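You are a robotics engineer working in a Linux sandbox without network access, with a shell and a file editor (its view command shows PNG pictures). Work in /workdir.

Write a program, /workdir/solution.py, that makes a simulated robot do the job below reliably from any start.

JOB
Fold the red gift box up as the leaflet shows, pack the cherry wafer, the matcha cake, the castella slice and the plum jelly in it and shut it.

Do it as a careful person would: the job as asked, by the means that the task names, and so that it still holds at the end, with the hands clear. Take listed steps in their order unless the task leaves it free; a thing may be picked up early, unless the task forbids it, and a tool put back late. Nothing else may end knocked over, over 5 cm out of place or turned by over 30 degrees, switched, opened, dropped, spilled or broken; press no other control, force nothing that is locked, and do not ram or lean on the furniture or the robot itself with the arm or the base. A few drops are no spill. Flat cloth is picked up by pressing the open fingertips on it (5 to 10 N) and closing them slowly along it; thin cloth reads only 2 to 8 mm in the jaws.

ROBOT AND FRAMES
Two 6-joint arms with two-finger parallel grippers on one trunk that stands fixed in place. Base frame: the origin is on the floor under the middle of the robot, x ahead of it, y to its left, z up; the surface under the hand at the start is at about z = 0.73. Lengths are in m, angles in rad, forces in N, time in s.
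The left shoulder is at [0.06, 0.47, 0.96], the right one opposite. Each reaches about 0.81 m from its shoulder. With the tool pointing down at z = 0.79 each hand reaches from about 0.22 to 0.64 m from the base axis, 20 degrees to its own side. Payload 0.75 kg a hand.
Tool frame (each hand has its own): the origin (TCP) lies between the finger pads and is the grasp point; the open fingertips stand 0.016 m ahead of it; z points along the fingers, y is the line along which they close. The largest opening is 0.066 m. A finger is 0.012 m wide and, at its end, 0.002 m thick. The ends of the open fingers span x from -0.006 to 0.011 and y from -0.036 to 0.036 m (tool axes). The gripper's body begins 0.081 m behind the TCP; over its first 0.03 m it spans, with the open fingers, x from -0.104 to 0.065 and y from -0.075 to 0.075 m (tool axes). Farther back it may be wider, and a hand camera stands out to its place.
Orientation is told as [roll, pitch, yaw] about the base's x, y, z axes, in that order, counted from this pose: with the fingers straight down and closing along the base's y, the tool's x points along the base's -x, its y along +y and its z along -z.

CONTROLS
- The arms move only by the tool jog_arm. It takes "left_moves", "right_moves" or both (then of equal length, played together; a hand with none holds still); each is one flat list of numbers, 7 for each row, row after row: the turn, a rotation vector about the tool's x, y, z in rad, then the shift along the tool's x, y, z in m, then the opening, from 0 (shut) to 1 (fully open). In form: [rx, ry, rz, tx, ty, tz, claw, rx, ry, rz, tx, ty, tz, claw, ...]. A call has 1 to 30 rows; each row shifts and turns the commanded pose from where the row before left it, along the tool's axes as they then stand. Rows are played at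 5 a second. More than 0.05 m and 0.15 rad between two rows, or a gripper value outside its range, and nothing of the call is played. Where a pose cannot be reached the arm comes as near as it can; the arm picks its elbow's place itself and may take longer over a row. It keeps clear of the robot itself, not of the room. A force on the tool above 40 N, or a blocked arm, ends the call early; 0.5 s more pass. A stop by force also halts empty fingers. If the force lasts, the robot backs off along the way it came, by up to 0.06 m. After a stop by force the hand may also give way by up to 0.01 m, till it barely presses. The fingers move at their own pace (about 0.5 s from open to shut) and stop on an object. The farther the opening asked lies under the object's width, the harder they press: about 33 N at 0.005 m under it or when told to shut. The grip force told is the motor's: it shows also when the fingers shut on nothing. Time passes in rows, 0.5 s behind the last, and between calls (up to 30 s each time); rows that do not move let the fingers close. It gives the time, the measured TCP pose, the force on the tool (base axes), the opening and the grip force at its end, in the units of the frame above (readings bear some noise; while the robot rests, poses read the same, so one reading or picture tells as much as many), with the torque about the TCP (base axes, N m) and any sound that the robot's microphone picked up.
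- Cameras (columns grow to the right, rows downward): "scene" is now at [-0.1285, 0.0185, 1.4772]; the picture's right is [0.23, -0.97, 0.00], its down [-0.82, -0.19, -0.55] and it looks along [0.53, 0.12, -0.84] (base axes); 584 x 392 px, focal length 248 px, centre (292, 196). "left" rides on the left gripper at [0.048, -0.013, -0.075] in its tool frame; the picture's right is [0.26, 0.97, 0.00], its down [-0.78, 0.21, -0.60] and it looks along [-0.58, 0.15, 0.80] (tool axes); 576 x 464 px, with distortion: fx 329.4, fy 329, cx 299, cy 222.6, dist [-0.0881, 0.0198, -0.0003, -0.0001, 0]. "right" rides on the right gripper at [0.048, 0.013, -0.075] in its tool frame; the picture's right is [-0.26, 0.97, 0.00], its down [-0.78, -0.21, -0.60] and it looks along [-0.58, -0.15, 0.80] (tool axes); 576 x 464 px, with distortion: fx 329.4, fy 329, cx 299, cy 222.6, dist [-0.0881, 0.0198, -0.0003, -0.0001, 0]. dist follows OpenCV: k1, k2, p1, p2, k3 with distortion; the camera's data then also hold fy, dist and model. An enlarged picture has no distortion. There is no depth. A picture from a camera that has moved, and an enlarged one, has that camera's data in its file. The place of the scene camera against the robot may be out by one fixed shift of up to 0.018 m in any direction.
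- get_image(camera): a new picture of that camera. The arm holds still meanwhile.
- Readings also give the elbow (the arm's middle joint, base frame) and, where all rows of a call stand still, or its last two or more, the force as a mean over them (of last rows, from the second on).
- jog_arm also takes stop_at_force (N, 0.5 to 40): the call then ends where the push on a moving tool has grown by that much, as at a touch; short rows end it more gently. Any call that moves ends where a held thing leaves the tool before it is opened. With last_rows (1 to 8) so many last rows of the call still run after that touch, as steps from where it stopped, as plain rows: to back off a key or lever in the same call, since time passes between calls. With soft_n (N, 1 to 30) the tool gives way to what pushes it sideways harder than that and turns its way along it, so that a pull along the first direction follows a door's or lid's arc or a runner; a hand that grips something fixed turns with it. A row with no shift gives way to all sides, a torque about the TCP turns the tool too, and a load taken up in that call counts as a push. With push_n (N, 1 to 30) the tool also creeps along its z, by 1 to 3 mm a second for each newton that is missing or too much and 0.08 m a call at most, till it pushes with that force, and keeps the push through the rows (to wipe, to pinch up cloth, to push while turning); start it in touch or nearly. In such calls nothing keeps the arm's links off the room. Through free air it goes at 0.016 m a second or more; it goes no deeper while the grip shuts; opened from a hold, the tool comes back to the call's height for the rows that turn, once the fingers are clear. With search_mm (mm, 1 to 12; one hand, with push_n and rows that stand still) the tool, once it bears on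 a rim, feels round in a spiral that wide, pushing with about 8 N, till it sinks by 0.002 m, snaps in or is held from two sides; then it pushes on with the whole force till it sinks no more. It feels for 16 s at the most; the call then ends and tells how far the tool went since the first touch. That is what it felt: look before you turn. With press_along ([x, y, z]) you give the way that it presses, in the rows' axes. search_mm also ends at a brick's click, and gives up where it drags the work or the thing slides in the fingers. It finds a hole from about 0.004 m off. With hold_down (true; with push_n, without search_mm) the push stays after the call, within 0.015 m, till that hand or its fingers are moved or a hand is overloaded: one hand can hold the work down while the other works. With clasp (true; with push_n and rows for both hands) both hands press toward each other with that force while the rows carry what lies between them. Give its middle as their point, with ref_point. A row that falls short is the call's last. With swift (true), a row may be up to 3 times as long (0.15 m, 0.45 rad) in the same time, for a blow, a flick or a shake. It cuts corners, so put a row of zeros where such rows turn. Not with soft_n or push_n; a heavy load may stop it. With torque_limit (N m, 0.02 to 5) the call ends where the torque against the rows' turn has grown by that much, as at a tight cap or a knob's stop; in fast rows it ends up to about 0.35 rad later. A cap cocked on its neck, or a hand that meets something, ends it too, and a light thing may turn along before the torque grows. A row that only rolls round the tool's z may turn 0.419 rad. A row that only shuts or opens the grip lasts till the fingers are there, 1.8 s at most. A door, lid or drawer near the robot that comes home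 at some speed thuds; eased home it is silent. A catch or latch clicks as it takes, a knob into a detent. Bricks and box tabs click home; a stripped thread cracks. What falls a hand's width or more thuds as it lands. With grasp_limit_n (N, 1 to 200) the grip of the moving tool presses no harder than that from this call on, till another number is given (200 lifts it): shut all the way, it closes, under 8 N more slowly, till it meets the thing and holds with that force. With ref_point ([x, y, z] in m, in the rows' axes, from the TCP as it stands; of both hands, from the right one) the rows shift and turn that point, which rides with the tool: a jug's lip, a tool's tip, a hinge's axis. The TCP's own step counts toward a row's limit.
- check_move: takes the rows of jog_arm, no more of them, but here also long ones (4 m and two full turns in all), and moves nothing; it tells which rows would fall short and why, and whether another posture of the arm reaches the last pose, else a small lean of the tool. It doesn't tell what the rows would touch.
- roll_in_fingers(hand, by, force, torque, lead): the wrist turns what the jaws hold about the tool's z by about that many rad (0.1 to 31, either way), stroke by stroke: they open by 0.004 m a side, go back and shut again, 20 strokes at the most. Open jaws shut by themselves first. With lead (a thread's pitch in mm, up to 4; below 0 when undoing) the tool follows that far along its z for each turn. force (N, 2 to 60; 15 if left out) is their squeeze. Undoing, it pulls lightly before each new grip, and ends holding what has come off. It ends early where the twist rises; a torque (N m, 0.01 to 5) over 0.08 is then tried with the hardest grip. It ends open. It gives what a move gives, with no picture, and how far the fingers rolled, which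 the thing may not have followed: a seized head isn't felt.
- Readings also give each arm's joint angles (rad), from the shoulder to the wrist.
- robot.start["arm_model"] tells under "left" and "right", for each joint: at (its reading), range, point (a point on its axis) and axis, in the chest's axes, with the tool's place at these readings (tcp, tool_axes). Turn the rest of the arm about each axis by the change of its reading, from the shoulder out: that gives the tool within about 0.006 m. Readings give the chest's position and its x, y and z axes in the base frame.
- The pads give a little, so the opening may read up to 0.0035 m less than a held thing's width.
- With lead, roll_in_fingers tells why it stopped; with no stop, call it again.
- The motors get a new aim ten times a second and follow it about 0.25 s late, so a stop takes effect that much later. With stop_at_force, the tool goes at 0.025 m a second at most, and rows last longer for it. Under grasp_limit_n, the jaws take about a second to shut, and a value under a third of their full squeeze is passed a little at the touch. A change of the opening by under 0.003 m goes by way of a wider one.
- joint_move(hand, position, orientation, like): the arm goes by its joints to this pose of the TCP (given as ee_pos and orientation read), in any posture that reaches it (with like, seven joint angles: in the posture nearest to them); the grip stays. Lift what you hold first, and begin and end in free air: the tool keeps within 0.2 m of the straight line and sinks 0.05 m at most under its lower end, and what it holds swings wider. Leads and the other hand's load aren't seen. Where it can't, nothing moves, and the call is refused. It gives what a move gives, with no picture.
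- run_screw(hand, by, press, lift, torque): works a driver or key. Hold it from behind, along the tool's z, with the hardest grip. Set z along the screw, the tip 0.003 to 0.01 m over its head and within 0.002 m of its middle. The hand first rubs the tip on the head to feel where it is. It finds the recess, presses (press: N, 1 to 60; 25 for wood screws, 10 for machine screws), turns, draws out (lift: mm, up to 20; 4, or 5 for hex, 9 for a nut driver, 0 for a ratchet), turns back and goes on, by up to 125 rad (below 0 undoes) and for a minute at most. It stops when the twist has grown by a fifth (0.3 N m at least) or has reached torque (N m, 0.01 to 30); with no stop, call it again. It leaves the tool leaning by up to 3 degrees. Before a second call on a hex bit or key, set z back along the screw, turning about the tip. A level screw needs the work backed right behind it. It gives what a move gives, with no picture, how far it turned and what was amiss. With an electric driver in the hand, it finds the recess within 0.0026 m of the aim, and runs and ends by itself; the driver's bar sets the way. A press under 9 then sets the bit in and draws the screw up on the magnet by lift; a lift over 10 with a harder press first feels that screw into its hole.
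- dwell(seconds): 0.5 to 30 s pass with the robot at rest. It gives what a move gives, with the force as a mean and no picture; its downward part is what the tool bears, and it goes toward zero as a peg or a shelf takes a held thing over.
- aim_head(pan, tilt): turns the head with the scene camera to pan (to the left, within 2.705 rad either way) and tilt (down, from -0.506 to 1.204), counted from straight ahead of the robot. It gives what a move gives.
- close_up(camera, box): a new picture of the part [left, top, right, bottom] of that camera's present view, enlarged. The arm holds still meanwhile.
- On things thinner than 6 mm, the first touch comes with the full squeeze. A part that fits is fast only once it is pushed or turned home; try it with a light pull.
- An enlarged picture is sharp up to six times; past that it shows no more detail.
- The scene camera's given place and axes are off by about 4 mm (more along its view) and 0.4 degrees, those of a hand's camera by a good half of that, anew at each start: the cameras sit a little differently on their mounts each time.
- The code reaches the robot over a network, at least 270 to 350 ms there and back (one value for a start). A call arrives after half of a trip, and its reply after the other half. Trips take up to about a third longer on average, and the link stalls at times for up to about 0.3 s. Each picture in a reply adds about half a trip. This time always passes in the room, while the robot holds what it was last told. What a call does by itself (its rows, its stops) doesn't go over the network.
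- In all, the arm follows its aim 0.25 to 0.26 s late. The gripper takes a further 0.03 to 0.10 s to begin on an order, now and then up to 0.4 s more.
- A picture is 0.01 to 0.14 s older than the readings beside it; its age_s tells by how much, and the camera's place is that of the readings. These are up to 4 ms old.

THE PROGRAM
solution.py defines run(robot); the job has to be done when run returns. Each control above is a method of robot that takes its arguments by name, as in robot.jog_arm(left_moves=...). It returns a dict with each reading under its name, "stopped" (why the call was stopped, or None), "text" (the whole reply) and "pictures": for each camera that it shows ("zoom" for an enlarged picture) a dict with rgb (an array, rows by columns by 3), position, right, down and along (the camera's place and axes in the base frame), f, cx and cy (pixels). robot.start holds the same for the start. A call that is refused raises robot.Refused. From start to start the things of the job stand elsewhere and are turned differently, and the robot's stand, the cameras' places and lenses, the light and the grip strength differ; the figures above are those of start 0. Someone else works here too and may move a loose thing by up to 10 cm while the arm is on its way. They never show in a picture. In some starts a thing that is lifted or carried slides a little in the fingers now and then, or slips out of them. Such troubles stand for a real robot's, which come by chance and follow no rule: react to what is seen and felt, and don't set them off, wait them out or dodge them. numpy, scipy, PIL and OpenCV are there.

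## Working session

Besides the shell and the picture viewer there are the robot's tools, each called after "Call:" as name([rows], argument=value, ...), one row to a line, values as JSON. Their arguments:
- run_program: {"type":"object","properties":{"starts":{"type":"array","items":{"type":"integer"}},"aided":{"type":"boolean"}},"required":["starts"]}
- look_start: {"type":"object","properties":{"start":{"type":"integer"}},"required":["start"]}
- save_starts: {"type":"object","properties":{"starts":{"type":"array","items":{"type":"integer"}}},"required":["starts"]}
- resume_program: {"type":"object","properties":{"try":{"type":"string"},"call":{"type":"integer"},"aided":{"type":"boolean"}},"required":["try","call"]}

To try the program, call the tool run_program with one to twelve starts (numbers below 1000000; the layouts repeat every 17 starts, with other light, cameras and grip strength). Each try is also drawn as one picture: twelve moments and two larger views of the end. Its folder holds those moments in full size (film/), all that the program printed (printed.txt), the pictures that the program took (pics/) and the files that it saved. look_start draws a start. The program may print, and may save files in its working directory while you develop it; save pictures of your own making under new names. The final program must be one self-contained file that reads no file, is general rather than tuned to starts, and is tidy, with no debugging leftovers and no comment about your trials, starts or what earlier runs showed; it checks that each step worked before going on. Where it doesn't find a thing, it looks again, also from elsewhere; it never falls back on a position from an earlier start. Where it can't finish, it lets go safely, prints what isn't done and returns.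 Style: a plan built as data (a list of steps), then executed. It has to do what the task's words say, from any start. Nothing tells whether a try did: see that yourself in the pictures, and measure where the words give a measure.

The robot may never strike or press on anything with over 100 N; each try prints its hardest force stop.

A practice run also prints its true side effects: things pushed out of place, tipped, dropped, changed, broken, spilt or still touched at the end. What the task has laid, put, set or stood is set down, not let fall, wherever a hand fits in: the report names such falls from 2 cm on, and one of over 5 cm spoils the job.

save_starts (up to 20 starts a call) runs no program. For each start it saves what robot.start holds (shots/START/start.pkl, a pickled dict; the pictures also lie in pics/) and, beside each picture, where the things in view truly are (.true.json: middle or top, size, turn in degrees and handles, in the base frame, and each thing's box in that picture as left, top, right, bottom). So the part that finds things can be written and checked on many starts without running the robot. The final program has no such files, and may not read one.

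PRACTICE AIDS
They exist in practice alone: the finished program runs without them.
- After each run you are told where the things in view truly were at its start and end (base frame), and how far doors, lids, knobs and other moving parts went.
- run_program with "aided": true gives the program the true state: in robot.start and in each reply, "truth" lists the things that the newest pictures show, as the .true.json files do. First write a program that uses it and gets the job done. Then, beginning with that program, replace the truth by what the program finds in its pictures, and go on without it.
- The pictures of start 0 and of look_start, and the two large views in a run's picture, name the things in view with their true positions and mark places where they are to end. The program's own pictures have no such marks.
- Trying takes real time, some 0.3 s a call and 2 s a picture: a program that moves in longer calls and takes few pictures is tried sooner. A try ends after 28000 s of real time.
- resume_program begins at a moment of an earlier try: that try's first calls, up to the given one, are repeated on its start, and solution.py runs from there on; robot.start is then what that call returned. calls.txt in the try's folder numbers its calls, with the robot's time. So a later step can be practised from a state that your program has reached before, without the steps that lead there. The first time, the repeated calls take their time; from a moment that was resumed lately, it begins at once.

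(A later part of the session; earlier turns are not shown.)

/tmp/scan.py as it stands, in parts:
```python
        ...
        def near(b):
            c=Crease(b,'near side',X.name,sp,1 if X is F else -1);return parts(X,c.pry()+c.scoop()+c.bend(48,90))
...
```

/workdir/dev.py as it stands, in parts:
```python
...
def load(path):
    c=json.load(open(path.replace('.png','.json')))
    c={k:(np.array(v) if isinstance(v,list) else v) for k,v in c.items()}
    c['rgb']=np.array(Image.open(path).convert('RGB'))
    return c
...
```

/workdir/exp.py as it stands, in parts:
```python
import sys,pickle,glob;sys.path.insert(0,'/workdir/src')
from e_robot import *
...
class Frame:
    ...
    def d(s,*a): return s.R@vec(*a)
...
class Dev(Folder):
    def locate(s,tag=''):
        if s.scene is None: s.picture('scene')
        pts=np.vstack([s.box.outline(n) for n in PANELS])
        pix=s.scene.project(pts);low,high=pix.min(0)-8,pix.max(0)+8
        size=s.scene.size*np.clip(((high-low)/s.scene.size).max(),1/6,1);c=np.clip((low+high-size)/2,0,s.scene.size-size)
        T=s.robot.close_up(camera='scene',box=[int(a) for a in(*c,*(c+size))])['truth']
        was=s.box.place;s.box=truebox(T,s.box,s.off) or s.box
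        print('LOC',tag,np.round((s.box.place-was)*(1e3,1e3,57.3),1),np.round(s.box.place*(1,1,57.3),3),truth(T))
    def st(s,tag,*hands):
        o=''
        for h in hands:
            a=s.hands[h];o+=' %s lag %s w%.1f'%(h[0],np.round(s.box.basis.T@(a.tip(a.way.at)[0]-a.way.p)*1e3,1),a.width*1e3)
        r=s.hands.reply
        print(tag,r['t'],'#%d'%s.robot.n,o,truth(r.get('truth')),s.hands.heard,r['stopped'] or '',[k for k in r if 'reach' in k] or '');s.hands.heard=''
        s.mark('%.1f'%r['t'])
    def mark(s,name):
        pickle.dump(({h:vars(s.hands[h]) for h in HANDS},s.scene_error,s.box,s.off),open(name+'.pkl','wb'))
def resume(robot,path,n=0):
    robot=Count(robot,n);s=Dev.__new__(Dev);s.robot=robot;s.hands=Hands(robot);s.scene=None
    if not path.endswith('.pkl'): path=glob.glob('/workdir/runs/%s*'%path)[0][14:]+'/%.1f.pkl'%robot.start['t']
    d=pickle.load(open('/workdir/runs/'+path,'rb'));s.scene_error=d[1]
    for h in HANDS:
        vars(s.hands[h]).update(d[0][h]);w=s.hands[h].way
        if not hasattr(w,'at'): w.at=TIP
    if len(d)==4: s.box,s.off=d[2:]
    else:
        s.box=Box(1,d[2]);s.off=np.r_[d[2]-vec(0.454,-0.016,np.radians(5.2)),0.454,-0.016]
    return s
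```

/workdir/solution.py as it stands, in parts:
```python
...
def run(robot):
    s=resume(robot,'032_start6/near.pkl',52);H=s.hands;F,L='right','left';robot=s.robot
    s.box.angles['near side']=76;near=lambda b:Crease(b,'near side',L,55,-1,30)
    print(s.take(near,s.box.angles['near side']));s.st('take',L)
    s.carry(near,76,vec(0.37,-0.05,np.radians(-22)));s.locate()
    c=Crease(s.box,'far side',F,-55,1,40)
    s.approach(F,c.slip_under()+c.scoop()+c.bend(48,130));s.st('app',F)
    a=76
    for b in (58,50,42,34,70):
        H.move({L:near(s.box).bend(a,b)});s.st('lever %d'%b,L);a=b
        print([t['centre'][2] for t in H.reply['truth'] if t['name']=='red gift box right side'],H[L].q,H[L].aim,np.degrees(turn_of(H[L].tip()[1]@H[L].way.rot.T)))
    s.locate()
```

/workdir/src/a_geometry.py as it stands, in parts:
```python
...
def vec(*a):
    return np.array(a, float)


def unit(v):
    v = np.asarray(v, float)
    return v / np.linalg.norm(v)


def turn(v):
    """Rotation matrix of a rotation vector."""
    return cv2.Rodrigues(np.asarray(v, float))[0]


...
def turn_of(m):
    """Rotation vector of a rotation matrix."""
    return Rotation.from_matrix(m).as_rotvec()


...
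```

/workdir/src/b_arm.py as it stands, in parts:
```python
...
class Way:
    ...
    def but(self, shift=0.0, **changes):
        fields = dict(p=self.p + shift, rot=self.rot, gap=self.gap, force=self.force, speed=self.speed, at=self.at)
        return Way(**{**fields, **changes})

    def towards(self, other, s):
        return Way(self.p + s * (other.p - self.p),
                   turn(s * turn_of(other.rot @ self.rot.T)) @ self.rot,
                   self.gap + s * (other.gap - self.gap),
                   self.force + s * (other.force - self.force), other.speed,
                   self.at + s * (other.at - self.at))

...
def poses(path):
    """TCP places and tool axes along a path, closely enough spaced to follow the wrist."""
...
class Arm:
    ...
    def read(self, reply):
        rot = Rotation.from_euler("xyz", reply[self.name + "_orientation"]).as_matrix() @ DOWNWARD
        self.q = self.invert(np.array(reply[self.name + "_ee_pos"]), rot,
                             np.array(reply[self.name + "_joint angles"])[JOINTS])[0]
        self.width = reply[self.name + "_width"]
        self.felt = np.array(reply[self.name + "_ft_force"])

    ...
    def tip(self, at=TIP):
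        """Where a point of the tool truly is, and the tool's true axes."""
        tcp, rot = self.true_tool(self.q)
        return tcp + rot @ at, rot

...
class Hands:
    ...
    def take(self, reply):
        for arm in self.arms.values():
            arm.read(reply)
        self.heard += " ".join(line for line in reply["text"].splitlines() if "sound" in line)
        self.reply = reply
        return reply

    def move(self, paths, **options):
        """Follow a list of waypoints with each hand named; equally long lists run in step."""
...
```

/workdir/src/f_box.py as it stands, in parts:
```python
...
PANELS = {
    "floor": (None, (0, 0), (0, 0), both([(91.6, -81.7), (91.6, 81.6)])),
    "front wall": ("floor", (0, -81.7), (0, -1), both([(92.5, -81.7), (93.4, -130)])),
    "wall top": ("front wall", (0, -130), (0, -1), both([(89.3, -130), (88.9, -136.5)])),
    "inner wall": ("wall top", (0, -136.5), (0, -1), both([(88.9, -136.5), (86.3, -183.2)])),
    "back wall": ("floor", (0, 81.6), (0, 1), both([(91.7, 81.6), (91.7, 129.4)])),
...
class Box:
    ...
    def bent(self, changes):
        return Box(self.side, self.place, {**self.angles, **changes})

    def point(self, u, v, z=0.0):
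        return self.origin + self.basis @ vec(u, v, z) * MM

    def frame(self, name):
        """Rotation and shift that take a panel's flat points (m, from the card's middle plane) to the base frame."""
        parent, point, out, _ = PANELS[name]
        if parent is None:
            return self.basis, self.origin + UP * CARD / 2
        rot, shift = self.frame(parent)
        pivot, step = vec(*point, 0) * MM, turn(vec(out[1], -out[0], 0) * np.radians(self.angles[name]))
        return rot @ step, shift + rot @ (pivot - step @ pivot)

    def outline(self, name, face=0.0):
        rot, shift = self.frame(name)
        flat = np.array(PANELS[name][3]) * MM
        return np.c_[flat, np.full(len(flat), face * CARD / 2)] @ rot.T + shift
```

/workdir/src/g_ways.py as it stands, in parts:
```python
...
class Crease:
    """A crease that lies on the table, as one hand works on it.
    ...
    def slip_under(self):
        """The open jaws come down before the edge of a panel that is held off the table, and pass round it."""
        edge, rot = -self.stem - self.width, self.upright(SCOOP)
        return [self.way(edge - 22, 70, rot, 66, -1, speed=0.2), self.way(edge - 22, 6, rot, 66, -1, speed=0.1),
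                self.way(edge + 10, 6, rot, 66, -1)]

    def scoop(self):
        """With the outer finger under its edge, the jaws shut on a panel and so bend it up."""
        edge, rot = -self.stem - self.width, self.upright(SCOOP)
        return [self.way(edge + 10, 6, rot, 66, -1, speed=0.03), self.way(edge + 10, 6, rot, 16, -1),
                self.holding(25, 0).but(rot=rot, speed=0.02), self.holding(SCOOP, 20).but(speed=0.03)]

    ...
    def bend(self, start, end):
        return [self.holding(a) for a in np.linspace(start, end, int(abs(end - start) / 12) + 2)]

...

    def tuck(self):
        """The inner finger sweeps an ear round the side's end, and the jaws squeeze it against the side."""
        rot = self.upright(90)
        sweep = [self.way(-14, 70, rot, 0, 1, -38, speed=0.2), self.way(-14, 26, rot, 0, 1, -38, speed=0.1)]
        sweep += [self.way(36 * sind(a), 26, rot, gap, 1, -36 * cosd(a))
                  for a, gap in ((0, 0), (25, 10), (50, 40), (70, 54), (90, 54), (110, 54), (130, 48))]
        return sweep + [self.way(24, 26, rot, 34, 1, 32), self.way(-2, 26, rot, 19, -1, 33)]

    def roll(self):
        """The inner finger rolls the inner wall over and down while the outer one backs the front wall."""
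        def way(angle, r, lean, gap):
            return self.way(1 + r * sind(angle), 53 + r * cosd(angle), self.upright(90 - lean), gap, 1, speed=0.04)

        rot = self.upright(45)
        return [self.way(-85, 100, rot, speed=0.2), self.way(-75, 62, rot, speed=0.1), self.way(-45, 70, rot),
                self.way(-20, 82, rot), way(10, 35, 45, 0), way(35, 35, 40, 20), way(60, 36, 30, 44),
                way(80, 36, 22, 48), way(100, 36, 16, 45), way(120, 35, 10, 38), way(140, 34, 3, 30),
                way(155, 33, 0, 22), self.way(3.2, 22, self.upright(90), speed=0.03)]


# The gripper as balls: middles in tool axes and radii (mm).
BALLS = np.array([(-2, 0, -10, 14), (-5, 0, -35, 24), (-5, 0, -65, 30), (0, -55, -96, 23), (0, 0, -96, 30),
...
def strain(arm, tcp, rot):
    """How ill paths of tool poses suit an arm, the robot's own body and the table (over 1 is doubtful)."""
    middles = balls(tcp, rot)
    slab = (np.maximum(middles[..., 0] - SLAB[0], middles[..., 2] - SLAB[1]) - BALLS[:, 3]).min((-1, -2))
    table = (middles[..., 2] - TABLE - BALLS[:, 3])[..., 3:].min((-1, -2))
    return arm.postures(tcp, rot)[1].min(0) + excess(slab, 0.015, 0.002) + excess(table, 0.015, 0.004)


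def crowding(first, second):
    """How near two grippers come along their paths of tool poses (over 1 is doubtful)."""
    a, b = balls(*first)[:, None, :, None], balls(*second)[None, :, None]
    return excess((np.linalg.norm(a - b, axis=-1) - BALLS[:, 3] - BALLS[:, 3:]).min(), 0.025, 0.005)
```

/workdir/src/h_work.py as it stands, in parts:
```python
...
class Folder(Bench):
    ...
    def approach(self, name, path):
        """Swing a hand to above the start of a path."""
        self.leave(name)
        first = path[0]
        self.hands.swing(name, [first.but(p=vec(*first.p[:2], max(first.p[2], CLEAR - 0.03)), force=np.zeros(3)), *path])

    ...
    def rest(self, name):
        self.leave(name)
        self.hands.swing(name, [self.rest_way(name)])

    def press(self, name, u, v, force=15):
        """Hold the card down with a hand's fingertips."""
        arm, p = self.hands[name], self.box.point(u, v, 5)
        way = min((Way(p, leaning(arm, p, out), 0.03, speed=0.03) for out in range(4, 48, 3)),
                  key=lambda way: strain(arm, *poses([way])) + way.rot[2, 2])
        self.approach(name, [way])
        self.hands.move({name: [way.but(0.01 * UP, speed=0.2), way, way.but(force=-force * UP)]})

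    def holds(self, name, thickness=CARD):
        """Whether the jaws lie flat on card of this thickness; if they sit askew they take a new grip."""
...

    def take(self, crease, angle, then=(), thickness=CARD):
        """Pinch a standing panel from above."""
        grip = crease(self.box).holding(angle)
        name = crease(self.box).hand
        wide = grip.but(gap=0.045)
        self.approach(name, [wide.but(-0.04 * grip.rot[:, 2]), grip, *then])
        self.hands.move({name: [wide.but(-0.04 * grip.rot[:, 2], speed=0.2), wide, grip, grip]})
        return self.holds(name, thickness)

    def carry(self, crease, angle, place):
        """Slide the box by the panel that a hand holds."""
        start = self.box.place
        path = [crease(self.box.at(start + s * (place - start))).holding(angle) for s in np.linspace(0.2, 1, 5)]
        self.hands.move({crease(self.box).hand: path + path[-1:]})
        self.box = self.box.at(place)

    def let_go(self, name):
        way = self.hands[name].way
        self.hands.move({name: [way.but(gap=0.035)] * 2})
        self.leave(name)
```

```bash
cd /workdir && cat > /tmp/pl.py <<'E'
import sys;sys.path.insert(0,'/workdir')
from exp import *
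import itertools
class R: start=pickle.load(open('/workdir/shots/6/start.pkl','rb'))
s=resume(R,'032_start6/near.pkl')
def top(h,fn,opts,n=2):
    r=sorted((float(strain(s.hands[h],*poses(fn(*o)))),o) for o in itertools.product(*opts))
    return ' '.join('%.1f%s'%(x[0],str(x[1]).replace(' ','')) for x in r[:n])
E
cat > /tmp/t1.py <<'E'
exec(open('/tmp/pl.py').read())
for y,x,yaw in itertools.product((-0.05,-0.11),(0.38,0.40,0.42),(-22,-28,-34)):
    b=Box(1,(x,y,np.radians(yaw)));print(y,x,yaw,end='')
    print('   lever',top('left',lambda *o:Crease(b,'near side','left',*o).bend(76,54),((0,55),(1,-1),range(-40,41,10)),2),end='')
    def far(*o):
        c=Crease(b,'far side','right',*o);return c.slip_under()+c.scoop()+c.bend(48,131)
    print('   far',top('right',far,((-55,),(1,-1),range(-40,41,10)),2),end='')
    def far(*o):
        c=Crease(b,'far side','right',*o);return c.pry()+c.scoop()+c.bend(48,131)
    print('   pry',top('right',far,((-55,),(1,),(30,)),2))
E
python3 /tmp/t1.py
```

```text
-0.05 0.38 -22   lever 0.2(55,1,-40) 0.2(55,-1,40)   far 1.1(-55,1,20) 1.1(-55,1,40)   pry 2.5(-55,1,30)
-0.05 0.38 -28   lever 0.1(55,-1,40) 0.1(55,1,-40)   far 0.5(-55,1,20) 1.1(-55,1,10)   pry 1.9(-55,1,30)
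-0.05 0.38 -34   lever 0.1(55,1,-40) 0.1(0,-1,40)   far 0.2(-55,1,10) 0.3(-55,1,20)   pry 1.8(-55,1,30)
-0.05 0.4 -22   lever 0.2(55,1,-40) 0.2(55,-1,40)   far 1.3(-55,1,40) 2.2(-55,1,30)   pry 2.2(-55,1,30)
-0.05 0.4 -28   lever 0.1(55,-1,40) 0.1(55,-1,-10)   far 0.6(-55,1,20) 1.3(-55,1,40)   pry 2.0(-55,1,30)
-0.05 0.4 -34   lever 0.0(55,-1,-20) 0.0(55,-1,-10)   far 0.3(-55,1,20) 0.6(-55,1,10)   pry 1.5(-55,1,30)
-0.05 0.42 -22   lever 0.0(55,-1,-10) 0.0(55,-1,-20)   far 1.4(-55,1,40) 1.9(-55,1,30)   pry 1.9(-55,1,30)
-0.05 0.42 -28   lever 0.0(55,-1,-20) 0.0(55,-1,-10)   far 1.5(-55,1,40) 1.7(-55,1,20)   pry 1.9(-55,1,30)
-0.05 0.42 -34   lever 0.0(55,-1,-20) 0.0(55,-1,-10)   far 0.4(-55,1,20) 1.5(-55,1,30)   pry 1.5(-55,1,30)
-0.11 0.38 -22   lever 0.3(55,1,-40) 0.5(55,-1,40)   far 0.6(-55,1,40) 1.2(-55,1,20)   pry 3.0(-55,1,30)
-0.11 0.38 -28   lever 0.2(55,1,-40) 0.2(55,-1,40)   far 0.4(-55,1,10) 0.6(-55,1,40)   pry 2.7(-55,1,30)
-0.11 0.38 -34   lever 0.1(55,1,-40) 0.1(55,-1,40)   far 0.1(-55,1,10) 0.4(-55,1,0)   pry 2.5(-55,1,30)
-0.11 0.4 -22   lever 0.3(55,1,-40) 0.4(55,-1,0)   far 0.7(-55,1,40) 1.1(-55,1,20)   pry 3.1(-55,1,30)
-0.11 0.4 -28   lever 0.1(55,-1,0) 0.1(55,-1,-10)   far 0.7(-55,1,40) 0.9(-55,1,20)   pry 2.8(-55,1,30)
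-0.11 0.4 -34   lever 0.0(55,-1,-10) 0.0(55,1,-40)   far 0.2(-55,1,10) 0.8(-55,1,20)   pry 2.6(-55,1,30)
-0.11 0.42 -22   lever 0.0(55,-1,0) 0.3(55,1,-40)   far 0.8(-55,1,40) 2.4(-55,1,30)   pry 3.2(-55,1,30)
-0.11 0.42 -28   lever 0.1(55,-1,0) 0.1(55,-1,-10)   far 0.8(-55,1,20) 0.9(-55,1,40)   pry 2.9(-55,1,30)
-0.11 0.42 -34   lever 0.0(55,1,-40) 0.0(55,-1,-10)   far 0.6(-55,1,10) 0.7(-55,1,20)   pry 2.1(-55,1,30)
```

```bash
cd /workdir && cat > solution.py <<'E'
import sys;sys.path.insert(0,'/workdir')
from exp import *
def run(robot):
    s=resume(robot,'032_start6/near.pkl',52);H=s.hands;F,L='right','left';robot=s.robot
    s.box.angles['near side']=76;near=lambda b:Crease(b,'near side',L,55,-1,-10)
    print(s.take(near,s.box.angles['near side']));s.st('take',L)
    s.carry(near,76,vec(0.40,-0.05,np.radians(-28)));s.locate()
    far=lambda b:Crease(b,'far side',F,-55,1,20);c=far(s.box)
    s.approach(F,c.slip_under()+c.scoop()+c.bend(48,130));s.st('app',F)
    a=76
    for b in (62,58,54):
        H.move({L:near(s.box).bend(a,b)});s.st('lever %d'%b,L);a=b
        print([t['centre'][2] for t in H.reply['truth'] if t['name']=='red gift box right side'],np.degrees(turn_of(H[L].tip()[1]@H[L].way.rot.T)))
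    s.locate()
    H.move({F:c.slip_under()});s.st('under',F)
    H.move({L:near(s.box).bend(54,70)});s.st('lower',L)
    H.move({F:c.scoop()});s.st('scoop',F);assert s.holds(F)
    s.let_go(L);s.rest(L)
    H.move({F:c.bend(48,131)});H.take(robot.dwell(seconds=5));s.st('130',F)
    H.move({F:c.bend(131,90)})
    s.carry(far,90,vec(0.385,-0.05,np.radians(0)))
    H.move({F:far(s.box).bend(90,78)})
    s.let_go(F);s.rest(F);s.box.angles['far side']=76;s.st('far');s.locate()
E
```

```text
(no output)
```

Call:
resume_program(try="032_start6", call=52, aided=true)

```text
start 6: the program crashed; ended at 143 s after 13 calls; force stops 0; side effects: gb box left side is still touched; picture: runs/035_start6/film.png
truly, at the start (base frame, m): red gift box middle [0.454, -0.016, 0.731], turned 5.0 degrees; cherry wafer middle [0.376, 0.439, 0.743], turned -66.0 degrees; red gift box inside top [0.454, -0.014, 0.733], turned 5.0 degrees; matcha cake middle [0.369, -0.412, 0.743], turned 13.0 degrees; castella slice middle [0.469, 0.476, 0.743], turned -71.0 degrees; plum jelly middle [0.341, -0.316, 0.743], turned 22.0 degrees; red gift box left front ear middle [0.349, -0.134, 0.731], turned to -0.0 degrees (shut 90.0, open 0.0); red gift box left side middle [0.339, -0.027, 0.731], turned to 0.0 degrees (shut 90.0, open 0.0); red gift box left lid wing middle [0.329, 0.183, 0.731], turned to 0.0 degrees (shut 90.0, open 0.0); red gift box front wall middle [0.464, -0.121, 0.731], turned to -0.0 degrees (shut 90.0, open 0.0); red gift box lid middle [0.434, 0.19, 0.731], turned to 0.0 degrees (shut 90.0, open 0.0); red gift box wall top middle [0.466, -0.148, 0.731], turned to -0.0 degrees (shut 90.0, open 0.0); red gift box inner wall middle [0.469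, -0.175, 0.731], turned to 0.0 degrees (shut 90.0, open 0.0); red gift box lid flap middle [0.425, 0.285, 0.731], turned to 0.0 degrees (shut 90.0, open 0.0); red gift box left back ear middle [0.329, 0.078, 0.731], turned to 0.0 degrees (shut 90.0, open 0.0); red gift box back wall middle [0.444, 0.09, 0.731], turned to -0.0 degrees (shut 90.0, open 0.0)
truly, at the end (base frame, m): red gift box middle [0.395, -0.051, 0.734], turned -25.0 degrees; cherry wafer middle [0.376, 0.439, 0.743], turned -66.0 degrees; red gift box inside top [0.395, -0.05, 0.735], turned -25.0 degrees; matcha cake middle [0.366, -0.414, 0.743], turned 15.0 degrees; castella slice middle [0.469, 0.476, 0.743], turned -71.0 degrees; plum jelly middle [0.333, -0.32, 0.743], turned 24.0 degrees; red gift box left back ear middle [0.349, 0.087, 0.756], turned to 0.0 degrees (shut 90.0, open 0.0); red gift box left side middle [0.304, -0.009, 0.757], turned to 69.6 degrees (shut 90.0, open 0.0); red gift box right front ear middle [0.454, -0.197, 0.733], turned to 0.0 degrees (shut 90.0, open 0.0); red gift box right side middle [0.499, -0.1, 0.732], turned to 0.1 degrees (shut 90.0, open 0.0); red gift box back wall middle [0.439, 0.045, 0.733], turned to 0.1 degrees (shut 90.0, open 0.0); red gift box front wall middle [0.35, -0.147, 0.734], turned to -0.1 degrees (shut 90.0, open 0.0); red gift box wall top middle [0.338, -0.172, 0.734], turned to -0.0 degrees (shut 90.0, open 0.0); red gift box left lid wing middle [0.388, 0.183, 0.734], turned to 0.0 degrees (shut 90.0, open 0.0); red gift box left front ear middle [0.259, -0.106, 0.758], turned to -0.0 degrees (shut 90.0, open 0.0); red gift box right back ear middle [0.544, -0.004, 0.732], turned to 0.8 degrees (shut 90.0, open 0.0)
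truly, parts that move: red gift box left front ear turns from 90 (shut) to 0 (open) degrees: -0 at the start, -0 to -0 on the way, -0 at the end; red gift box left side turns from 90 (shut) to 0 (open) degrees: 0 at the start, 0 to 75.7 on the way, 69.6 at the end; red gift box left lid wing turns from 90 (shut) to 0 (open) degrees: 0 at the start, 0 to 0 on the way, 0 at the end; red gift box front wall turns from 90 (shut) to 0 (open) degrees: -0 at the start, -0.7 to 0.1 on the way, -0.1 at the end; red gift box lid turns from 90 (shut) to 0 (open) degrees: 0 at the start, -0.1 to 0.5 on the way, 0.5 at the end; red gift box wall top turns from 90 (shut) to 0 (open) degrees: -0 at the start, -0 to -0 on the way, -0 at the end; red gift box inner wall turns from 90 (shut) to 0 (open) degrees: 0 at the start, 0 to 0 on the way, -0 at the end; red gift box lid flap turns from 90 (shut) to 0 (open) degrees: 0 at the start, 0 to 0 on the way, -0 at the end
True
take 123.5 #54  l lag [ 0.4  5.  -3.4] w1.8 box [0.424, -0.037, 0.731] 0 tilt 0; Lside 75.4; Rside 0.7   
LOC  [4.3 1.3 2. ] [  0.404  -0.049 -26.002] box [0.399, -0.049, 0.735] -26 tilt 1; Lside 74.8; Rback ear 0.8; Rside 0.7
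app 130.5 #58  r lag [-0.5  0.4 -3.2] w66.0 box [0.399, -0.049, 0.735] -26 tilt 1; Lside 74.7; Rside 0.6   
lever 62 132.4 #59  l lag [ 0.4  2.5 -1.9] w1.8 box [0.397, -0.05, 0.733] -25 tilt 1; Lside 62.5; Rside 0.6   
[0.733] [0.098  0.4445 0.701 ]
lever 58 133.7 #60  l lag [-0.5  2.1 -1.5] w1.8 box [0.396, -0.05, 0.734] -25 tilt 1; Lside 58.4; Rside 0.6; front wall -0.7   
[0.734] [-0.1033  0.1826  0.9064]
lever 54 134.9 #61  l lag [ 0.9  2.2 -0. ] w1.8 box [0.397, -0.05, 0.734] -25 tilt 1; Lside 54.3; Rside 0.6; front wall -0.7   
[0.734] [-0.058   0.3633  0.8977]
LOC  [-1.9 -0.8  0.9] [  0.402  -0.049 -25.11 ] box [0.397, -0.05, 0.734] -25 tilt 1; Lside 54.3; Rside 0.6; front wall -0.7
under 138.0 #63  r lag [ 1.1 -0.2  2.1] w66.0 box [0.396, -0.05, 0.734] -25 tilt 1; Lside 54.2   
lower 140.0 #64  l lag [ 0.4  3.  -0.6] w1.8 box [0.395, -0.051, 0.734] -25 tilt 1; Lside 69.4   
scoop 142.6 #65  r lag [0.7 1.3 0.5] w0.0 box [0.395, -0.051, 0.734] -25 tilt 1; Lside 69.6; Rback ear 0.8   
Traceback (most recent call last):
  File "solution.py", line 17, in run
    H.move({F:c.scoop()});s.st('scoop',F);assert s.holds(F)
                                                 ~~~~~~~^^^
AssertionError
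```

```bash
cd /workdir && python3 - <<'E'
def sub(path,a,b,n=1):
    s=open(path).read();assert a in s,(path,a);open(path,'w').write(s.replace(a,b) if n==0 else s.replace(a,b,n))
sub('src/b_arm.py','''    def towards(self''','''    def turned(self, pivot, spin):
        return self.but(p=pivot + turn(spin) @ (self.p - pivot), rot=turn(spin) @ self.rot)

    def towards(self''')
sub('src/f_box.py','''    def frame(self''','''    def tipped(self, way, v, angle):
        """A waypoint after turning about the line across the box at v; over 0 degrees the box's front end rises."""
        return way.turned(self.point(0, v), np.cross(self.basis[:, 2], self.basis[:, 1]) * np.radians(angle))

    def frame(self''')
E
cat > solution.py <<'E'
import sys;sys.path.insert(0,'/workdir')
from exp import *
def run(robot):
    s=resume(robot,'032_start6/near.pkl',52);H=s.hands;F,L='right','left';robot=s.robot
    s.box.angles['near side']=76;near=lambda b:Crease(b,'near side',L,55,-1,-10)
    print(s.take(near,s.box.angles['near side']));s.st('take',L)
    s.carry(near,76,vec(0.39,-0.015,np.radians(-28)));s.locate()
    far=lambda b:Crease(b,'far side',F,-55,1,20);c=far(s.box)
    s.approach(F,c.slip_under()+c.scoop()+c.bend(48,130));s.st('app',F)
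    w=H[L].way
    for b in (4,7):
        H.move({L:s.box.tipped(w,134,b)});s.st('tip %d'%b,L)
        print([t['centre'][2] for t in H.reply['truth'] if t['name']=='red gift box right side'],np.degrees(turn_of(H[L].tip()[1]@H[L].way.rot.T)))
    s.locate()
    H.move({F:c.slip_under()});s.st('under',F)
    H.move({L:w});s.st('lower',L)
    H.move({F:c.scoop()});s.st('scoop',F);assert s.holds(F)
    s.let_go(L);s.rest(L)
    H.move({F:c.bend(48,131)});H.take(robot.dwell(seconds=5));s.st('130',F)
    H.move({F:c.bend(131,90)})
    s.carry(far,90,vec(0.385,-0.025,np.radians(0)))
    H.move({F:far(s.box).bend(90,78)})
    s.let_go(F);s.rest(F);s.box.angles['far side']=76;s.st('far');s.locate()
E
```

```text
(no output)
```

Call:
resume_program(try="032_start6", call=52, aided=true)

```text
start 6: the program ran to its end; ended at 176 s after 24 calls; force stops 0; side effects: none; picture: runs/036_start6/film.png
truly, at the start (base frame, m): red gift box middle [0.454, -0.016, 0.731], turned 5.0 degrees; cherry wafer middle [0.376, 0.439, 0.743], turned -66.0 degrees; red gift box inside top [0.454, -0.014, 0.733], turned 5.0 degrees; matcha cake middle [0.369, -0.412, 0.743], turned 13.0 degrees; castella slice middle [0.469, 0.476, 0.743], turned -71.0 degrees; plum jelly middle [0.341, -0.316, 0.743], turned 22.0 degrees; red gift box left front ear middle [0.349, -0.134, 0.731], turned to -0.0 degrees (shut 90.0, open 0.0); red gift box left side middle [0.339, -0.027, 0.731], turned to 0.0 degrees (shut 90.0, open 0.0); red gift box left lid wing middle [0.329, 0.183, 0.731], turned to 0.0 degrees (shut 90.0, open 0.0); red gift box front wall middle [0.464, -0.121, 0.731], turned to -0.0 degrees (shut 90.0, open 0.0); red gift box lid middle [0.434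, 0.19, 0.731], turned to 0.0 degrees (shut 90.0, open 0.0); red gift box wall top middle [0.466, -0.148, 0.731], turned to -0.0 degrees (shut 90.0, open 0.0); red gift box inner wall middle [0.469, -0.175, 0.731], turned to 0.0 degrees (shut 90.0, open 0.0); red gift box lid flap middle [0.425, 0.285, 0.731], turned to 0.0 degrees (shut 90.0, open 0.0); red gift box left back ear middle [0.329, 0.078, 0.731], turned to 0.0 degrees (shut 90.0, open 0.0); red gift box back wall middle [0.444, 0.09, 0.731], turned to -0.0 degrees (shut 90.0, open 0.0)
truly, at the end (base frame, m): red gift box middle [0.381, -0.03, 0.732], turned -1.0 degrees; cherry wafer middle [0.376, 0.439, 0.743], turned -66.0 degrees; red gift box inside top [0.381, -0.029, 0.733], turned -1.0 degrees; matcha cake middle [0.369, -0.412, 0.743], turned 13.0 degrees; castella slice middle [0.469, 0.476, 0.743], turned -71.0 degrees; plum jelly middle [0.341, -0.316, 0.743], turned 22.0 degrees; brown sweets tray middle [0.355, -0.364, 0.737], turned 17.0 degrees; black sweets tray middle [0.423, 0.458, 0.737], turned -69.0 degrees; red gift box lid flap middle [0.384, 0.272, 0.732], turned to 0.1 degrees (shut 90.0, open 0.0); red gift box left lid wing middle [0.278, 0.18, 0.732], turned to 1.2 degrees (shut 90.0, open 0.0); red gift box inner wall middle [0.38, -0.19, 0.732], turned to -0.0 degrees (shut 90.0, open 0.0); red gift box lid middle [0.383, 0.176, 0.731], turned to 0.0 degrees (shut 90.0, open 0.0); red gift box left front ear middle [0.283, -0.137, 0.755], turned to -0.0 degrees (shut 90.0, open 0.0); red gift box wall top middle [0.38, -0.163, 0.732], turned to -0.0 degrees (shut 90.0, open 0.0); red gift box front wall middle [0.38, -0.136, 0.732], turned to 0.2 degrees (shut 90.0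, open 0.0); red gift box right lid wing middle [0.489, 0.178, 0.732], turned to 1.3 degrees (shut 90.0, open 0.0)
truly, parts that move: red gift box left front ear turns from 90 (shut) to 0 (open) degrees: -0 at the start, -0 to -0 on the way, -0 at the end; red gift box left side turns from 90 (shut) to 0 (open) degrees: 0 at the start, 0 to 79.2 on the way, 75.2 at the end; red gift box left lid wing turns from 90 (shut) to 0 (open) degrees: 0 at the start, 0 to 1.3 on the way, 1.2 at the end; red gift box front wall turns from 90 (shut) to 0 (open) degrees: -0 at the start, -0 to 0.3 on the way, 0.2 at the end; red gift box lid turns from 90 (shut) to 0 (open) degrees: 0 at the start, -0.1 to 3.8 on the way, 0 at the end; red gift box wall top turns from 90 (shut) to 0 (open) degrees: -0 at the start, -0 to -0 on the way, -0 at the end; red gift box inner wall turns from 90 (shut) to 0 (open) degrees: 0 at the start, 0 to 0 on the way, -0 at the end; red gift box lid flap turns from 90 (shut) to 0 (open) degrees: 0 at the start, 0 to 0.1 on the way, 0.1 at the end
True
take 123.2 #54  l lag [ 1.3  2.5 -1. ] w1.8 box [0.425, -0.037, 0.732] 0 tilt 0; Lside 75.5; Rside 0.7   
LOC  [ 0.3 -0.6  0.2] [  0.39   -0.016 -27.774] box [0.385, -0.016, 0.733] -28 tilt 1; Lside 75.4; Rside 0.7
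app 130.4 #58  r lag [-0.7 -0.3 -3.5] w65.5 box [0.385, -0.016, 0.733] -28 tilt 1; Lside 75.4; Rside 0.7   
tip 4 131.4 #59  l lag [0.8 2.1 1.3] w1.8 box [0.385, -0.016, 0.742] -28 tilt 4; Lside 74.9; back wall 1.9; Rside 0.6; lid 1.6   
[0.74] [ 0.3203 -0.2729  0.061 ]
tip 7 132.5 #60  l lag [0.8 1.3 0.6] w1.8 box [0.385, -0.016, 0.748] -28 tilt 7; Lside 75.1; back wall 2.6; Rside 0.6; lid 3.8   
[0.747] [ 0.1675 -0.1608  0.0319]
LOC  [-0.8  0.4 -0.3] [  0.39   -0.015 -28.037] box [0.384, -0.016, 0.749] -28 tilt 7; Lside 75; back wall 2.6; Rside 0.6; lid 3.8
under 135.6 #62  r lag [-0.8 -0.3  0.1] w65.5 box [0.384, -0.016, 0.749] -28 tilt 7; Lside 75; Rside 0.6; back wall 2.6   
lower 136.8 #63  l lag [-1.3 -0.7  0.1] w1.8 box [0.382, -0.017, 0.738] -28 tilt 3; Lside 79.2; Rside 0.7; Rback ear 1.3   
scoop 140.1 #64  r lag [1.3 1.3 1.7] w2.1 box [0.382, -0.018, 0.733] -28 tilt 1; Lside 76.6; Rside 44.4; Rback ear 1.2; Llid wing 1.3   
130 159.5 #69  r lag [-2.3  2.7  2.3] w1.9 box [0.383, -0.018, 0.732] -28 tilt 0; Rside 130.3; Rback ear 0.9; Lside 75.2   
far 175.1 #75  box [0.381, -0.03, 0.732] -1 tilt 0; Llid wing 1.2; Rlid wing 1.3   
LOC  [ 1.7 -4.8 -0.3] [ 0.387 -0.03  -0.334] box [0.381, -0.03, 0.732] -1 tilt 0; Llid wing 1.2; Rlid wing 1.3
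```

```bash
cd /workdir && ls runs/036_start6/pics | tail -8; python3 dev.py 2 1.2 $(ls runs/036_start6/pics/*zoom*.png | tail -2)
```

```text
076_scene.json
076_scene.png
077_zoom.json
077_zoom.png
082_zoom.json
082_zoom.png
101_zoom.json
101_zoom.png
```

View /workdir/pics/s.png

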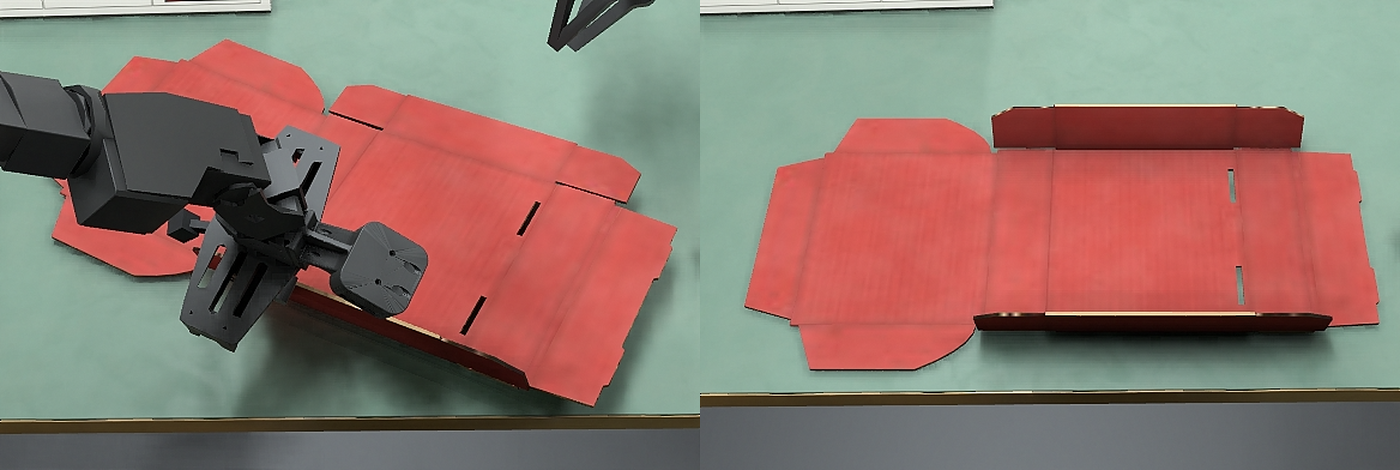

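```bash
cd /workdir && python3 - <<'E'
def sub(path,a,b,n=1):
    s=open(path).read();assert a in s,(path,a);open(path,'w').write(s.replace(a,b) if n==0 else s.replace(a,b,n))
sub('src/f_box.py','''    def outline(self''','''    def pinch(self, name, at, heading, facing=1):
        """Shut jaws on a panel: their ends at a point of the flat blank, pointing along a heading in it."""
        rot, shift = self.frame(name)
        z, x = rot @ unit((*heading, 0)), facing * rot @ unit((heading[1], -heading[0], 0))
        return Way(rot @ vec(*at, 0) * MM + shift, np.stack([x, np.cross(z, x), z], 1), speed=0.08)

    def outline(self''')
s=open('src/g_ways.py').read()
i=s.index('    def tuck(self):');j=s.index('    def roll(self):')
s=s[:i]+s[j:]
s=s.replace('''# The gripper as balls''','''def ear_ways(box, name, facing, start, end):
    """The jaws, from above on an ear, turn it from one angle to another."""
    _, (u, v), _, _ = PANELS[name]
    return [box.bent({name: a}).pinch(name, (np.sign(u) * 121, v + np.sign(v) * 42), (-u, 0), facing)
            for a in np.linspace(start, end, int(abs(end - start) / 15) + 2)]


# The gripper as balls''')
open('src/g_ways.py','w').write(s)
sub('src/h_work.py','''    def take(self''','''    def best(self, name, paths):
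        """The path, of some, that suits a hand best."""
        return min(paths, key=lambda path: strain(self.hands[name], *poses(path)))

    def seize(self, name, path, thickness=CARD):
        """Pinch the panel at the start of a path."""
        grip = path[0]
        wide = grip.but(gap=0.04)
        before = wide.but(-0.035 * grip.rot[:, 2], speed=0.2)
        self.approach(name, [before, *path])
        self.hands.move({name: [before, wide, grip, grip]})
        return self.holds(name, thickness)

    def take(self''')
E
cat > solution.py <<'E'
import sys;sys.path.insert(0,'/workdir')
from exp import *
def run(robot):
    s=resume(robot,'036',75);H=s.hands;F,L='right','left';robot=s.robot
    s.locate()
    for end,hand,other,v,top in (('front',F,L,160,145),('back',L,F,-160,150)):
        s.press(other,0,v,10)
        for side in ('near','far'):
            n=side+' '+end+' ear'
            f=min((1,-1),key=lambda f:strain(H[hand],*poses(ear_ways(s.box,n,f,0,top))))
            path=ear_ways(s.box,n,f,0,top);print(n,f,strain(H[hand],*poses(path)),crowding(poses(path),poses([H[other].way])))
            print(s.seize(hand,path));s.st('seize',hand)
            H.move({hand:path});H.take(robot.dwell(seconds=5));s.st('fold',hand)
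            H.move({hand:ear_ways(s.box,n,f,top,88)});s.let_go(hand);s.st('free',hand);s.box.angles[n]=87
        s.rest(hand);s.locate()
    s.rest(F);s.st('ears');s.locate()
E
```

```text
(no output)
```

Call:
resume_program(try="036_start6", call=75, aided=true)

```text
start 6: the program crashed; ended at 174 s after 0 calls; force stops 0; side effects: none; picture: runs/037_start6/film.png
truly, at the start (base frame, m): red gift box middle [0.454, -0.016, 0.731], turned 5.0 degrees; cherry wafer middle [0.376, 0.439, 0.743], turned -66.0 degrees; red gift box inside top [0.454, -0.014, 0.733], turned 5.0 degrees; matcha cake middle [0.369, -0.412, 0.743], turned 13.0 degrees; castella slice middle [0.469, 0.476, 0.743], turned -71.0 degrees; plum jelly middle [0.341, -0.316, 0.743], turned 22.0 degrees; red gift box left front ear middle [0.349, -0.134, 0.731], turned to -0.0 degrees (shut 90.0, open 0.0); red gift box left side middle [0.339, -0.027, 0.731], turned to 0.0 degrees (shut 90.0, open 0.0); red gift box left lid wing middle [0.329, 0.183, 0.731], turned to 0.0 degrees (shut 90.0, open 0.0); red gift box front wall middle [0.464, -0.121, 0.731], turned to -0.0 degrees (shut 90.0, open 0.0); red gift box lid middle [0.434, 0.19, 0.731], turned to 0.0 degrees (shut 90.0, open 0.0); red gift box wall top middle [0.466, -0.148, 0.731], turned to -0.0 degrees (shut 90.0, open 0.0); red gift box inner wall middle [0.469, -0.175, 0.731], turned to 0.0 degrees (shut 90.0, open 0.0); red gift box lid flap middle [0.425, 0.285, 0.731], turned to 0.0 degrees (shut 90.0, open 0.0); red gift box left back ear middle [0.329, 0.078, 0.731], turned to 0.0 degrees (shut 90.0, open 0.0); red gift box back wall middle [0.444, 0.09, 0.731], turned to -0.0 degrees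 (shut 90.0, open 0.0)
truly, at the end (base frame, m): red gift box middle [0.381, -0.032, 0.732], turned 0.0 degrees; cherry wafer middle [0.376, 0.439, 0.743], turned -66.0 degrees; red gift box inside top [0.381, -0.03, 0.733], turned 0.0 degrees; matcha cake middle [0.369, -0.412, 0.743], turned 13.0 degrees; castella slice middle [0.469, 0.476, 0.743], turned -71.0 degrees; plum jelly middle [0.341, -0.316, 0.743], turned 22.0 degrees; brown sweets tray middle [0.355, -0.364, 0.737], turned 17.0 degrees; black sweets tray middle [0.423, 0.458, 0.737], turned -69.0 degrees; red gift box lid flap middle [0.381, 0.271, 0.732], turned to 0.1 degrees (shut 90.0, open 0.0); red gift box left lid wing middle [0.276, 0.178, 0.732], turned to 1.3 degrees (shut 90.0, open 0.0); red gift box inner wall middle [0.381, -0.192, 0.732], turned to -0.0 degrees (shut 90.0, open 0.0); red gift box lid middle [0.381, 0.175, 0.731], turned to 0.0 degrees (shut 90.0, open 0.0); red gift box left front ear middle [0.283, -0.139, 0.755], turned to -0.0 degrees (shut 90.0, open 0.0); red gift box wall top middle [0.381, -0.165, 0.732], turned to -0.0 degrees (shut 90.0, open 0.0); red gift box front wall middle [0.381, -0.138, 0.732], turned to 0.2 degrees (shut 90.0, open 0.0); red gift box right lid wing middle [0.487, 0.178, 0.732], turned to 1.3 degrees (shut 90.0, open 0.0)
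truly, parts that move: red gift box left front ear turns from 90 (shut) to 0 (open) degrees: -0 at the start, -0 to -0 on the way, -0 at the end; red gift box left side turns from 90 (shut) to 0 (open) degrees: 0 at the start, 0 to 79.1 on the way, 75.1 at the end; red gift box left lid wing turns from 90 (shut) to 0 (open) degrees: 0 at the start, 0 to 1.4 on the way, 1.3 at the end; red gift box front wall turns from 90 (shut) to 0 (open) degrees: -0 at the start, -0 to 0.2 on the way, 0.2 at the end; red gift box lid turns from 90 (shut) to 0 (open) degrees: 0 at the start, 0 to 3.8 on the way, 0 at the end; red gift box wall top turns from 90 (shut) to 0 (open) degrees: -0 at the start, -0 to -0 on the way, -0 at the end; red gift box inner wall turns from 90 (shut) to 0 (open) degrees: 0 at the start, 0 to 0 on the way, -0 at the end; red gift box lid flap turns from 90 (shut) to 0 (open) degrees: 0 at the start, 0 to 0.1 on the way, 0.1 at the end
Traceback (most recent call last):
  File "solution.py", line 4, in run
    s=resume(robot,'036',75);H=s.hands;F,L='right','left';robot=s.robot
  File "/workdir/exp.py", line 103, in resume
    d=pickle.load(open('/workdir/runs/'+path,'rb'));s.scene_error=d[1]
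                  ~~~~^^^^^^^^^^^^^^^^^^^^^^^^^^^^
FileNotFoundError: [Errno 2] No such file or directory: '/workdir/runs/036_start6/173.4.pkl'
```

```bash
cd /workdir && cp runs/036_start6/175.1.pkl runs/036_start6/n75.pkl && python3 - <<'E'
def sub(path,a,b,n=1):
    s=open(path).read();assert a in s,(path,a);open(path,'w').write(s.replace(a,b) if n==0 else s.replace(a,b,n))
sub('exp.py',"'/%.1f.pkl'%robot.start['t']","'/n%d.pkl'%n")
sub('exp.py',"s.mark('%.1f'%r['t'])","s.mark('n%d'%s.robot.n)")
E
```

```text
(no output)
```

Call:
resume_program(try="036_start6", call=75, aided=true)

```text
start 6: the program crashed; ended at 283 s after 34 calls; force stops 0; side effects: gb box inner is still touched; picture: runs/038_start6/film.png
truly, at the start (base frame, m): red gift box middle [0.454, -0.016, 0.731], turned 5.0 degrees; cherry wafer middle [0.376, 0.439, 0.743], turned -66.0 degrees; red gift box inside top [0.454, -0.014, 0.733], turned 5.0 degrees; matcha cake middle [0.369, -0.412, 0.743], turned 13.0 degrees; castella slice middle [0.469, 0.476, 0.743], turned -71.0 degrees; plum jelly middle [0.341, -0.316, 0.743], turned 22.0 degrees; red gift box left front ear middle [0.349, -0.134, 0.731], turned to -0.0 degrees (shut 90.0, open 0.0); red gift box left side middle [0.339, -0.027, 0.731], turned to 0.0 degrees (shut 90.0, open 0.0); red gift box left lid wing middle [0.329, 0.183, 0.731], turned to 0.0 degrees (shut 90.0, open 0.0); red gift box front wall middle [0.464, -0.121, 0.731], turned to -0.0 degrees (shut 90.0, open 0.0); red gift box lid middle [0.434, 0.19, 0.731], turned to 0.0 degrees (shut 90.0, open 0.0); red gift box wall top middle [0.466, -0.148, 0.731], turned to -0.0 degrees (shut 90.0, open 0.0); red gift box inner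 wall middle [0.469, -0.175, 0.731], turned to 0.0 degrees (shut 90.0, open 0.0); red gift box lid flap middle [0.425, 0.285, 0.731], turned to 0.0 degrees (shut 90.0, open 0.0); red gift box left back ear middle [0.329, 0.078, 0.731], turned to 0.0 degrees (shut 90.0, open 0.0); red gift box back wall middle [0.444, 0.09, 0.731], turned to -0.0 degrees (shut 90.0, open 0.0)
truly, at the end (base frame, m): red gift box middle [0.382, -0.033, 0.732], turned 0.0 degrees; cherry wafer middle [0.376, 0.439, 0.743], turned -66.0 degrees; red gift box inside top [0.382, -0.031, 0.733], turned 0.0 degrees; matcha cake middle [0.369, -0.412, 0.743], turned 13.0 degrees; castella slice middle [0.469, 0.476, 0.743], turned -71.0 degrees; plum jelly middle [0.341, -0.316, 0.743], turned 22.0 degrees; red gift box inner wall middle [0.382, -0.193, 0.731], turned to 0.1 degrees (shut 90.0, open 0.0); red gift box wall top middle [0.382, -0.166, 0.731], turned to -0.1 degrees (shut 90.0, open 0.0); red gift box front wall middle [0.382, -0.138, 0.731], turned to 0.0 degrees (shut 90.0, open 0.0); red gift box right back ear middle [0.479, 0.073, 0.755], turned to 0.1 degrees (shut 90.0, open 0.0); red gift box left front ear middle [0.313, -0.113, 0.762], turned to 85.1 degrees (shut 90.0, open 0.0); red gift box right front ear middle [0.451, -0.113, 0.762], turned to 85.5 degrees (shut 90.0, open 0.0); red gift box right lid wing middle [0.487, 0.177, 0.732], turned to 1.2 degrees (shut 90.0, open 0.0); red gift box right side middle [0.48, -0.032, 0.755], turned to 75.7 degrees (shut 90.0, open 0.0); red gift box back wall middle [0.382, 0.073, 0.732], turned to -0.1 degrees (shut 90.0, open 0.0); brown sweets tray middle [0.355, -0.364, 0.737], turned 17.0 degrees
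truly, parts that move: red gift box left front ear turns from 90 (shut) to 0 (open) degrees: -0 at the start, -0.1 to 144.9 on the way, 85.1 at the end; red gift box left side turns from 90 (shut) to 0 (open) degrees: 0 at the start, 0 to 76.1 on the way, 75.1 at the end; red gift box left lid wing turns from 90 (shut) to 0 (open) degrees: 0 at the start, 0 to 1.3 on the way, 1.2 at the end; red gift box front wall turns from 90 (shut) to 0 (open) degrees: -0 at the start, -0 to 0.2 on the way, 0 at the end; red gift box lid turns from 90 (shut) to 0 (open) degrees: 0 at the start, 0 to 0.6 on the way, 0 at the end; red gift box wall top turns from 90 (shut) to 0 (open) degrees: -0 at the start, -0.1 to -0 on the way, -0.1 at the end; red gift box inner wall turns from 90 (shut) to 0 (open) degrees: 0 at the start, 0 to 0.1 on the way, 0.1 at the end; red gift box lid flap turns from 90 (shut) to 0 (open) degrees: 0 at the start, 0 to 0.1 on the way, 0.1 at the end

True
seize 188.0 #81  r lag [-0.1 -0.7  0.1] w1.9 box [0.381, -0.032, 0.732] 0 tilt 0; Llid wing 1.3; Lside 74.9   
fold 202.0 #84  r lag [ 0.7 -0.3  0.1] w1.9 box [0.381, -0.032, 0.731] 0 tilt 0; Lfront ear 144.9; Lside 75.3; Llid wing 1.3; Rlid wing 1.3   
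free 209.1 #87  r lag [-0.6  1.2  0. ] w34.8 box [0.381, -0.032, 0.731] 0 tilt 0; Llid wing 1.3; Rlid wing 1.3; Lfront ear 85.2; Lside 75   
far front ear -1 5.083844996502864 0.0
True
seize 217.1 #89  r lag [ 0.2 -1.  -1.8] w1.8 box [0.381, -0.032, 0.732] 0 tilt 0; Llid wing 1.3; Rside 75.5   
fold 231.1 #92  r lag [ 1.  -2.8 -1.8] w1.9 box [0.382, -0.032, 0.732] 0 tilt 0; Rfront ear 145.6; Rside 76.2; Llid wing 1.3; Rlid wing 1.2   
free 238.3 #95  r lag [-0.7 -2.2 -0.1] w34.7 box [0.382, -0.033, 0.731] 0 tilt 0; Llid wing 1.3; Rlid wing 1.2; Rfront ear 85.6; Rside 75.7   
LOC  [ 1.3 -1.1  0.1] [ 0.388 -0.032  0.33 ] box [0.382, -0.033, 0.731] 0 tilt 0; Llid wing 1.3; Rlid wing 1.2; Lside 75; Rside 75.7; Lfront ear 85.2
near back ear -1 0.7113508492025035 0.0
True
seize 256.8 #102  l lag [ 0.9 -1.8 -0.2] w1.8 box [0.382, -0.033, 0.732] 0 tilt 0; Lfront ear 85.1; Llid wing 1.2; Rfront ear 85.5; Lside 75   
fold 271.6 #105  l lag [ 1.2  2.5 -0.4] w1.9 box [0.382, -0.033, 0.732] 0 tilt 0; Lback ear 149.7; Lside 76.1; Lfront ear 85.1; Rfront ear 85.5; Llid wing 1.2   
free 278.1 #108  l lag [-2.2 -3.2  2.2] w34.8 box [0.382, -0.033, 0.732] 0 tilt 0; Lfront ear 85.1; Rfront ear 85.5; Lback ear 87.9; Lside 75.1; Rside 75.7   
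far back ear 1 15.638236087020072 0.0
Traceback (most recent call last):
  File "solution.py", line 12, in run
    print(s.seize(hand,path));s.st('seize',hand)
          ~~~~~~~^^^^^^^^^^^
  File "/workdir/src/h_work.py", line 56, in seize
    self.hands.move({name: [before, wide, grip, grip]})
    ~~~~~~~~~~~~~~~^^^^^^^^^^^^^^^^^^^^^^^^^^^^^^^^^^^^
  File "/workdir/src/b_arm.py", line 275, in move
    return self.play({name: self[name].track(ways, self[name].aim) for name, ways in fine.items()}, **options)
                            ~~~~~~~~~~~~~~~~^^^^^^^^^^^^^^^^^^^^^^
  File "/workdir/src/b_arm.py", line 204, in track
    raise Trouble("the %s hand cannot reach %s" % (self.name, np.round(way.p, 3)))
a_geometry.Trouble: the left hand cannot reach [0.494 0.089 0.817]
```

```bash
cd /workdir && cat /tmp/top.py; python3 /tmp/top.py 0 1 2 3 4 5 7 8 9 13 14 15 >/dev/null; ls -la pics
```

```text
import sys;sys.path.insert(0,'/workdir')
from dev import *
ims=[]
for s in map(int,sys.argv[1:]):
    c=load(f'/workdir/shots/{s}/pics/000_scene.png')
    x=np.arange(0.85,0.05,-0.003);y=np.arange(0.7,-0.7,-0.003)
    Y,X=np.meshgrid(y,x);p=(proj(c,np.stack([X,Y,0*X+0.73],-1))-0.5).astype(np.float32)
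    im=cv2.remap(c['rgb'],p[...,0],p[...,1],cv2.INTER_CUBIC)
    for xx in(0.2,0.3,0.4):
        r=int((0.85-xx)/0.003);im[r,::4]=255
    cv2.putText(im,str(s),(5,20),0,0.7,(255,255,0),2)
    ims.append(im)
sheet(ims,'/workdir/pics/s.png',3)
total 9872
drwxr-xr-x 2 agent agent    4096 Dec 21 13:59 .
drwxr-xr-x 8 agent agent    4096 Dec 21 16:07 ..
-rw-r--r-- 1 agent agent 2836577 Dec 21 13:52 all0.png
-rw-r--r-- 1 agent agent 2621349 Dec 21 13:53 all1.png
-rw-r--r-- 1 agent agent 1740293 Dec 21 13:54 leaf.png
-rw-r--r-- 1 agent agent  957357 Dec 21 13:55 rect.png
-rw-r--r-- 1 agent agent 1939215 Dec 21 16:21 s.png
```

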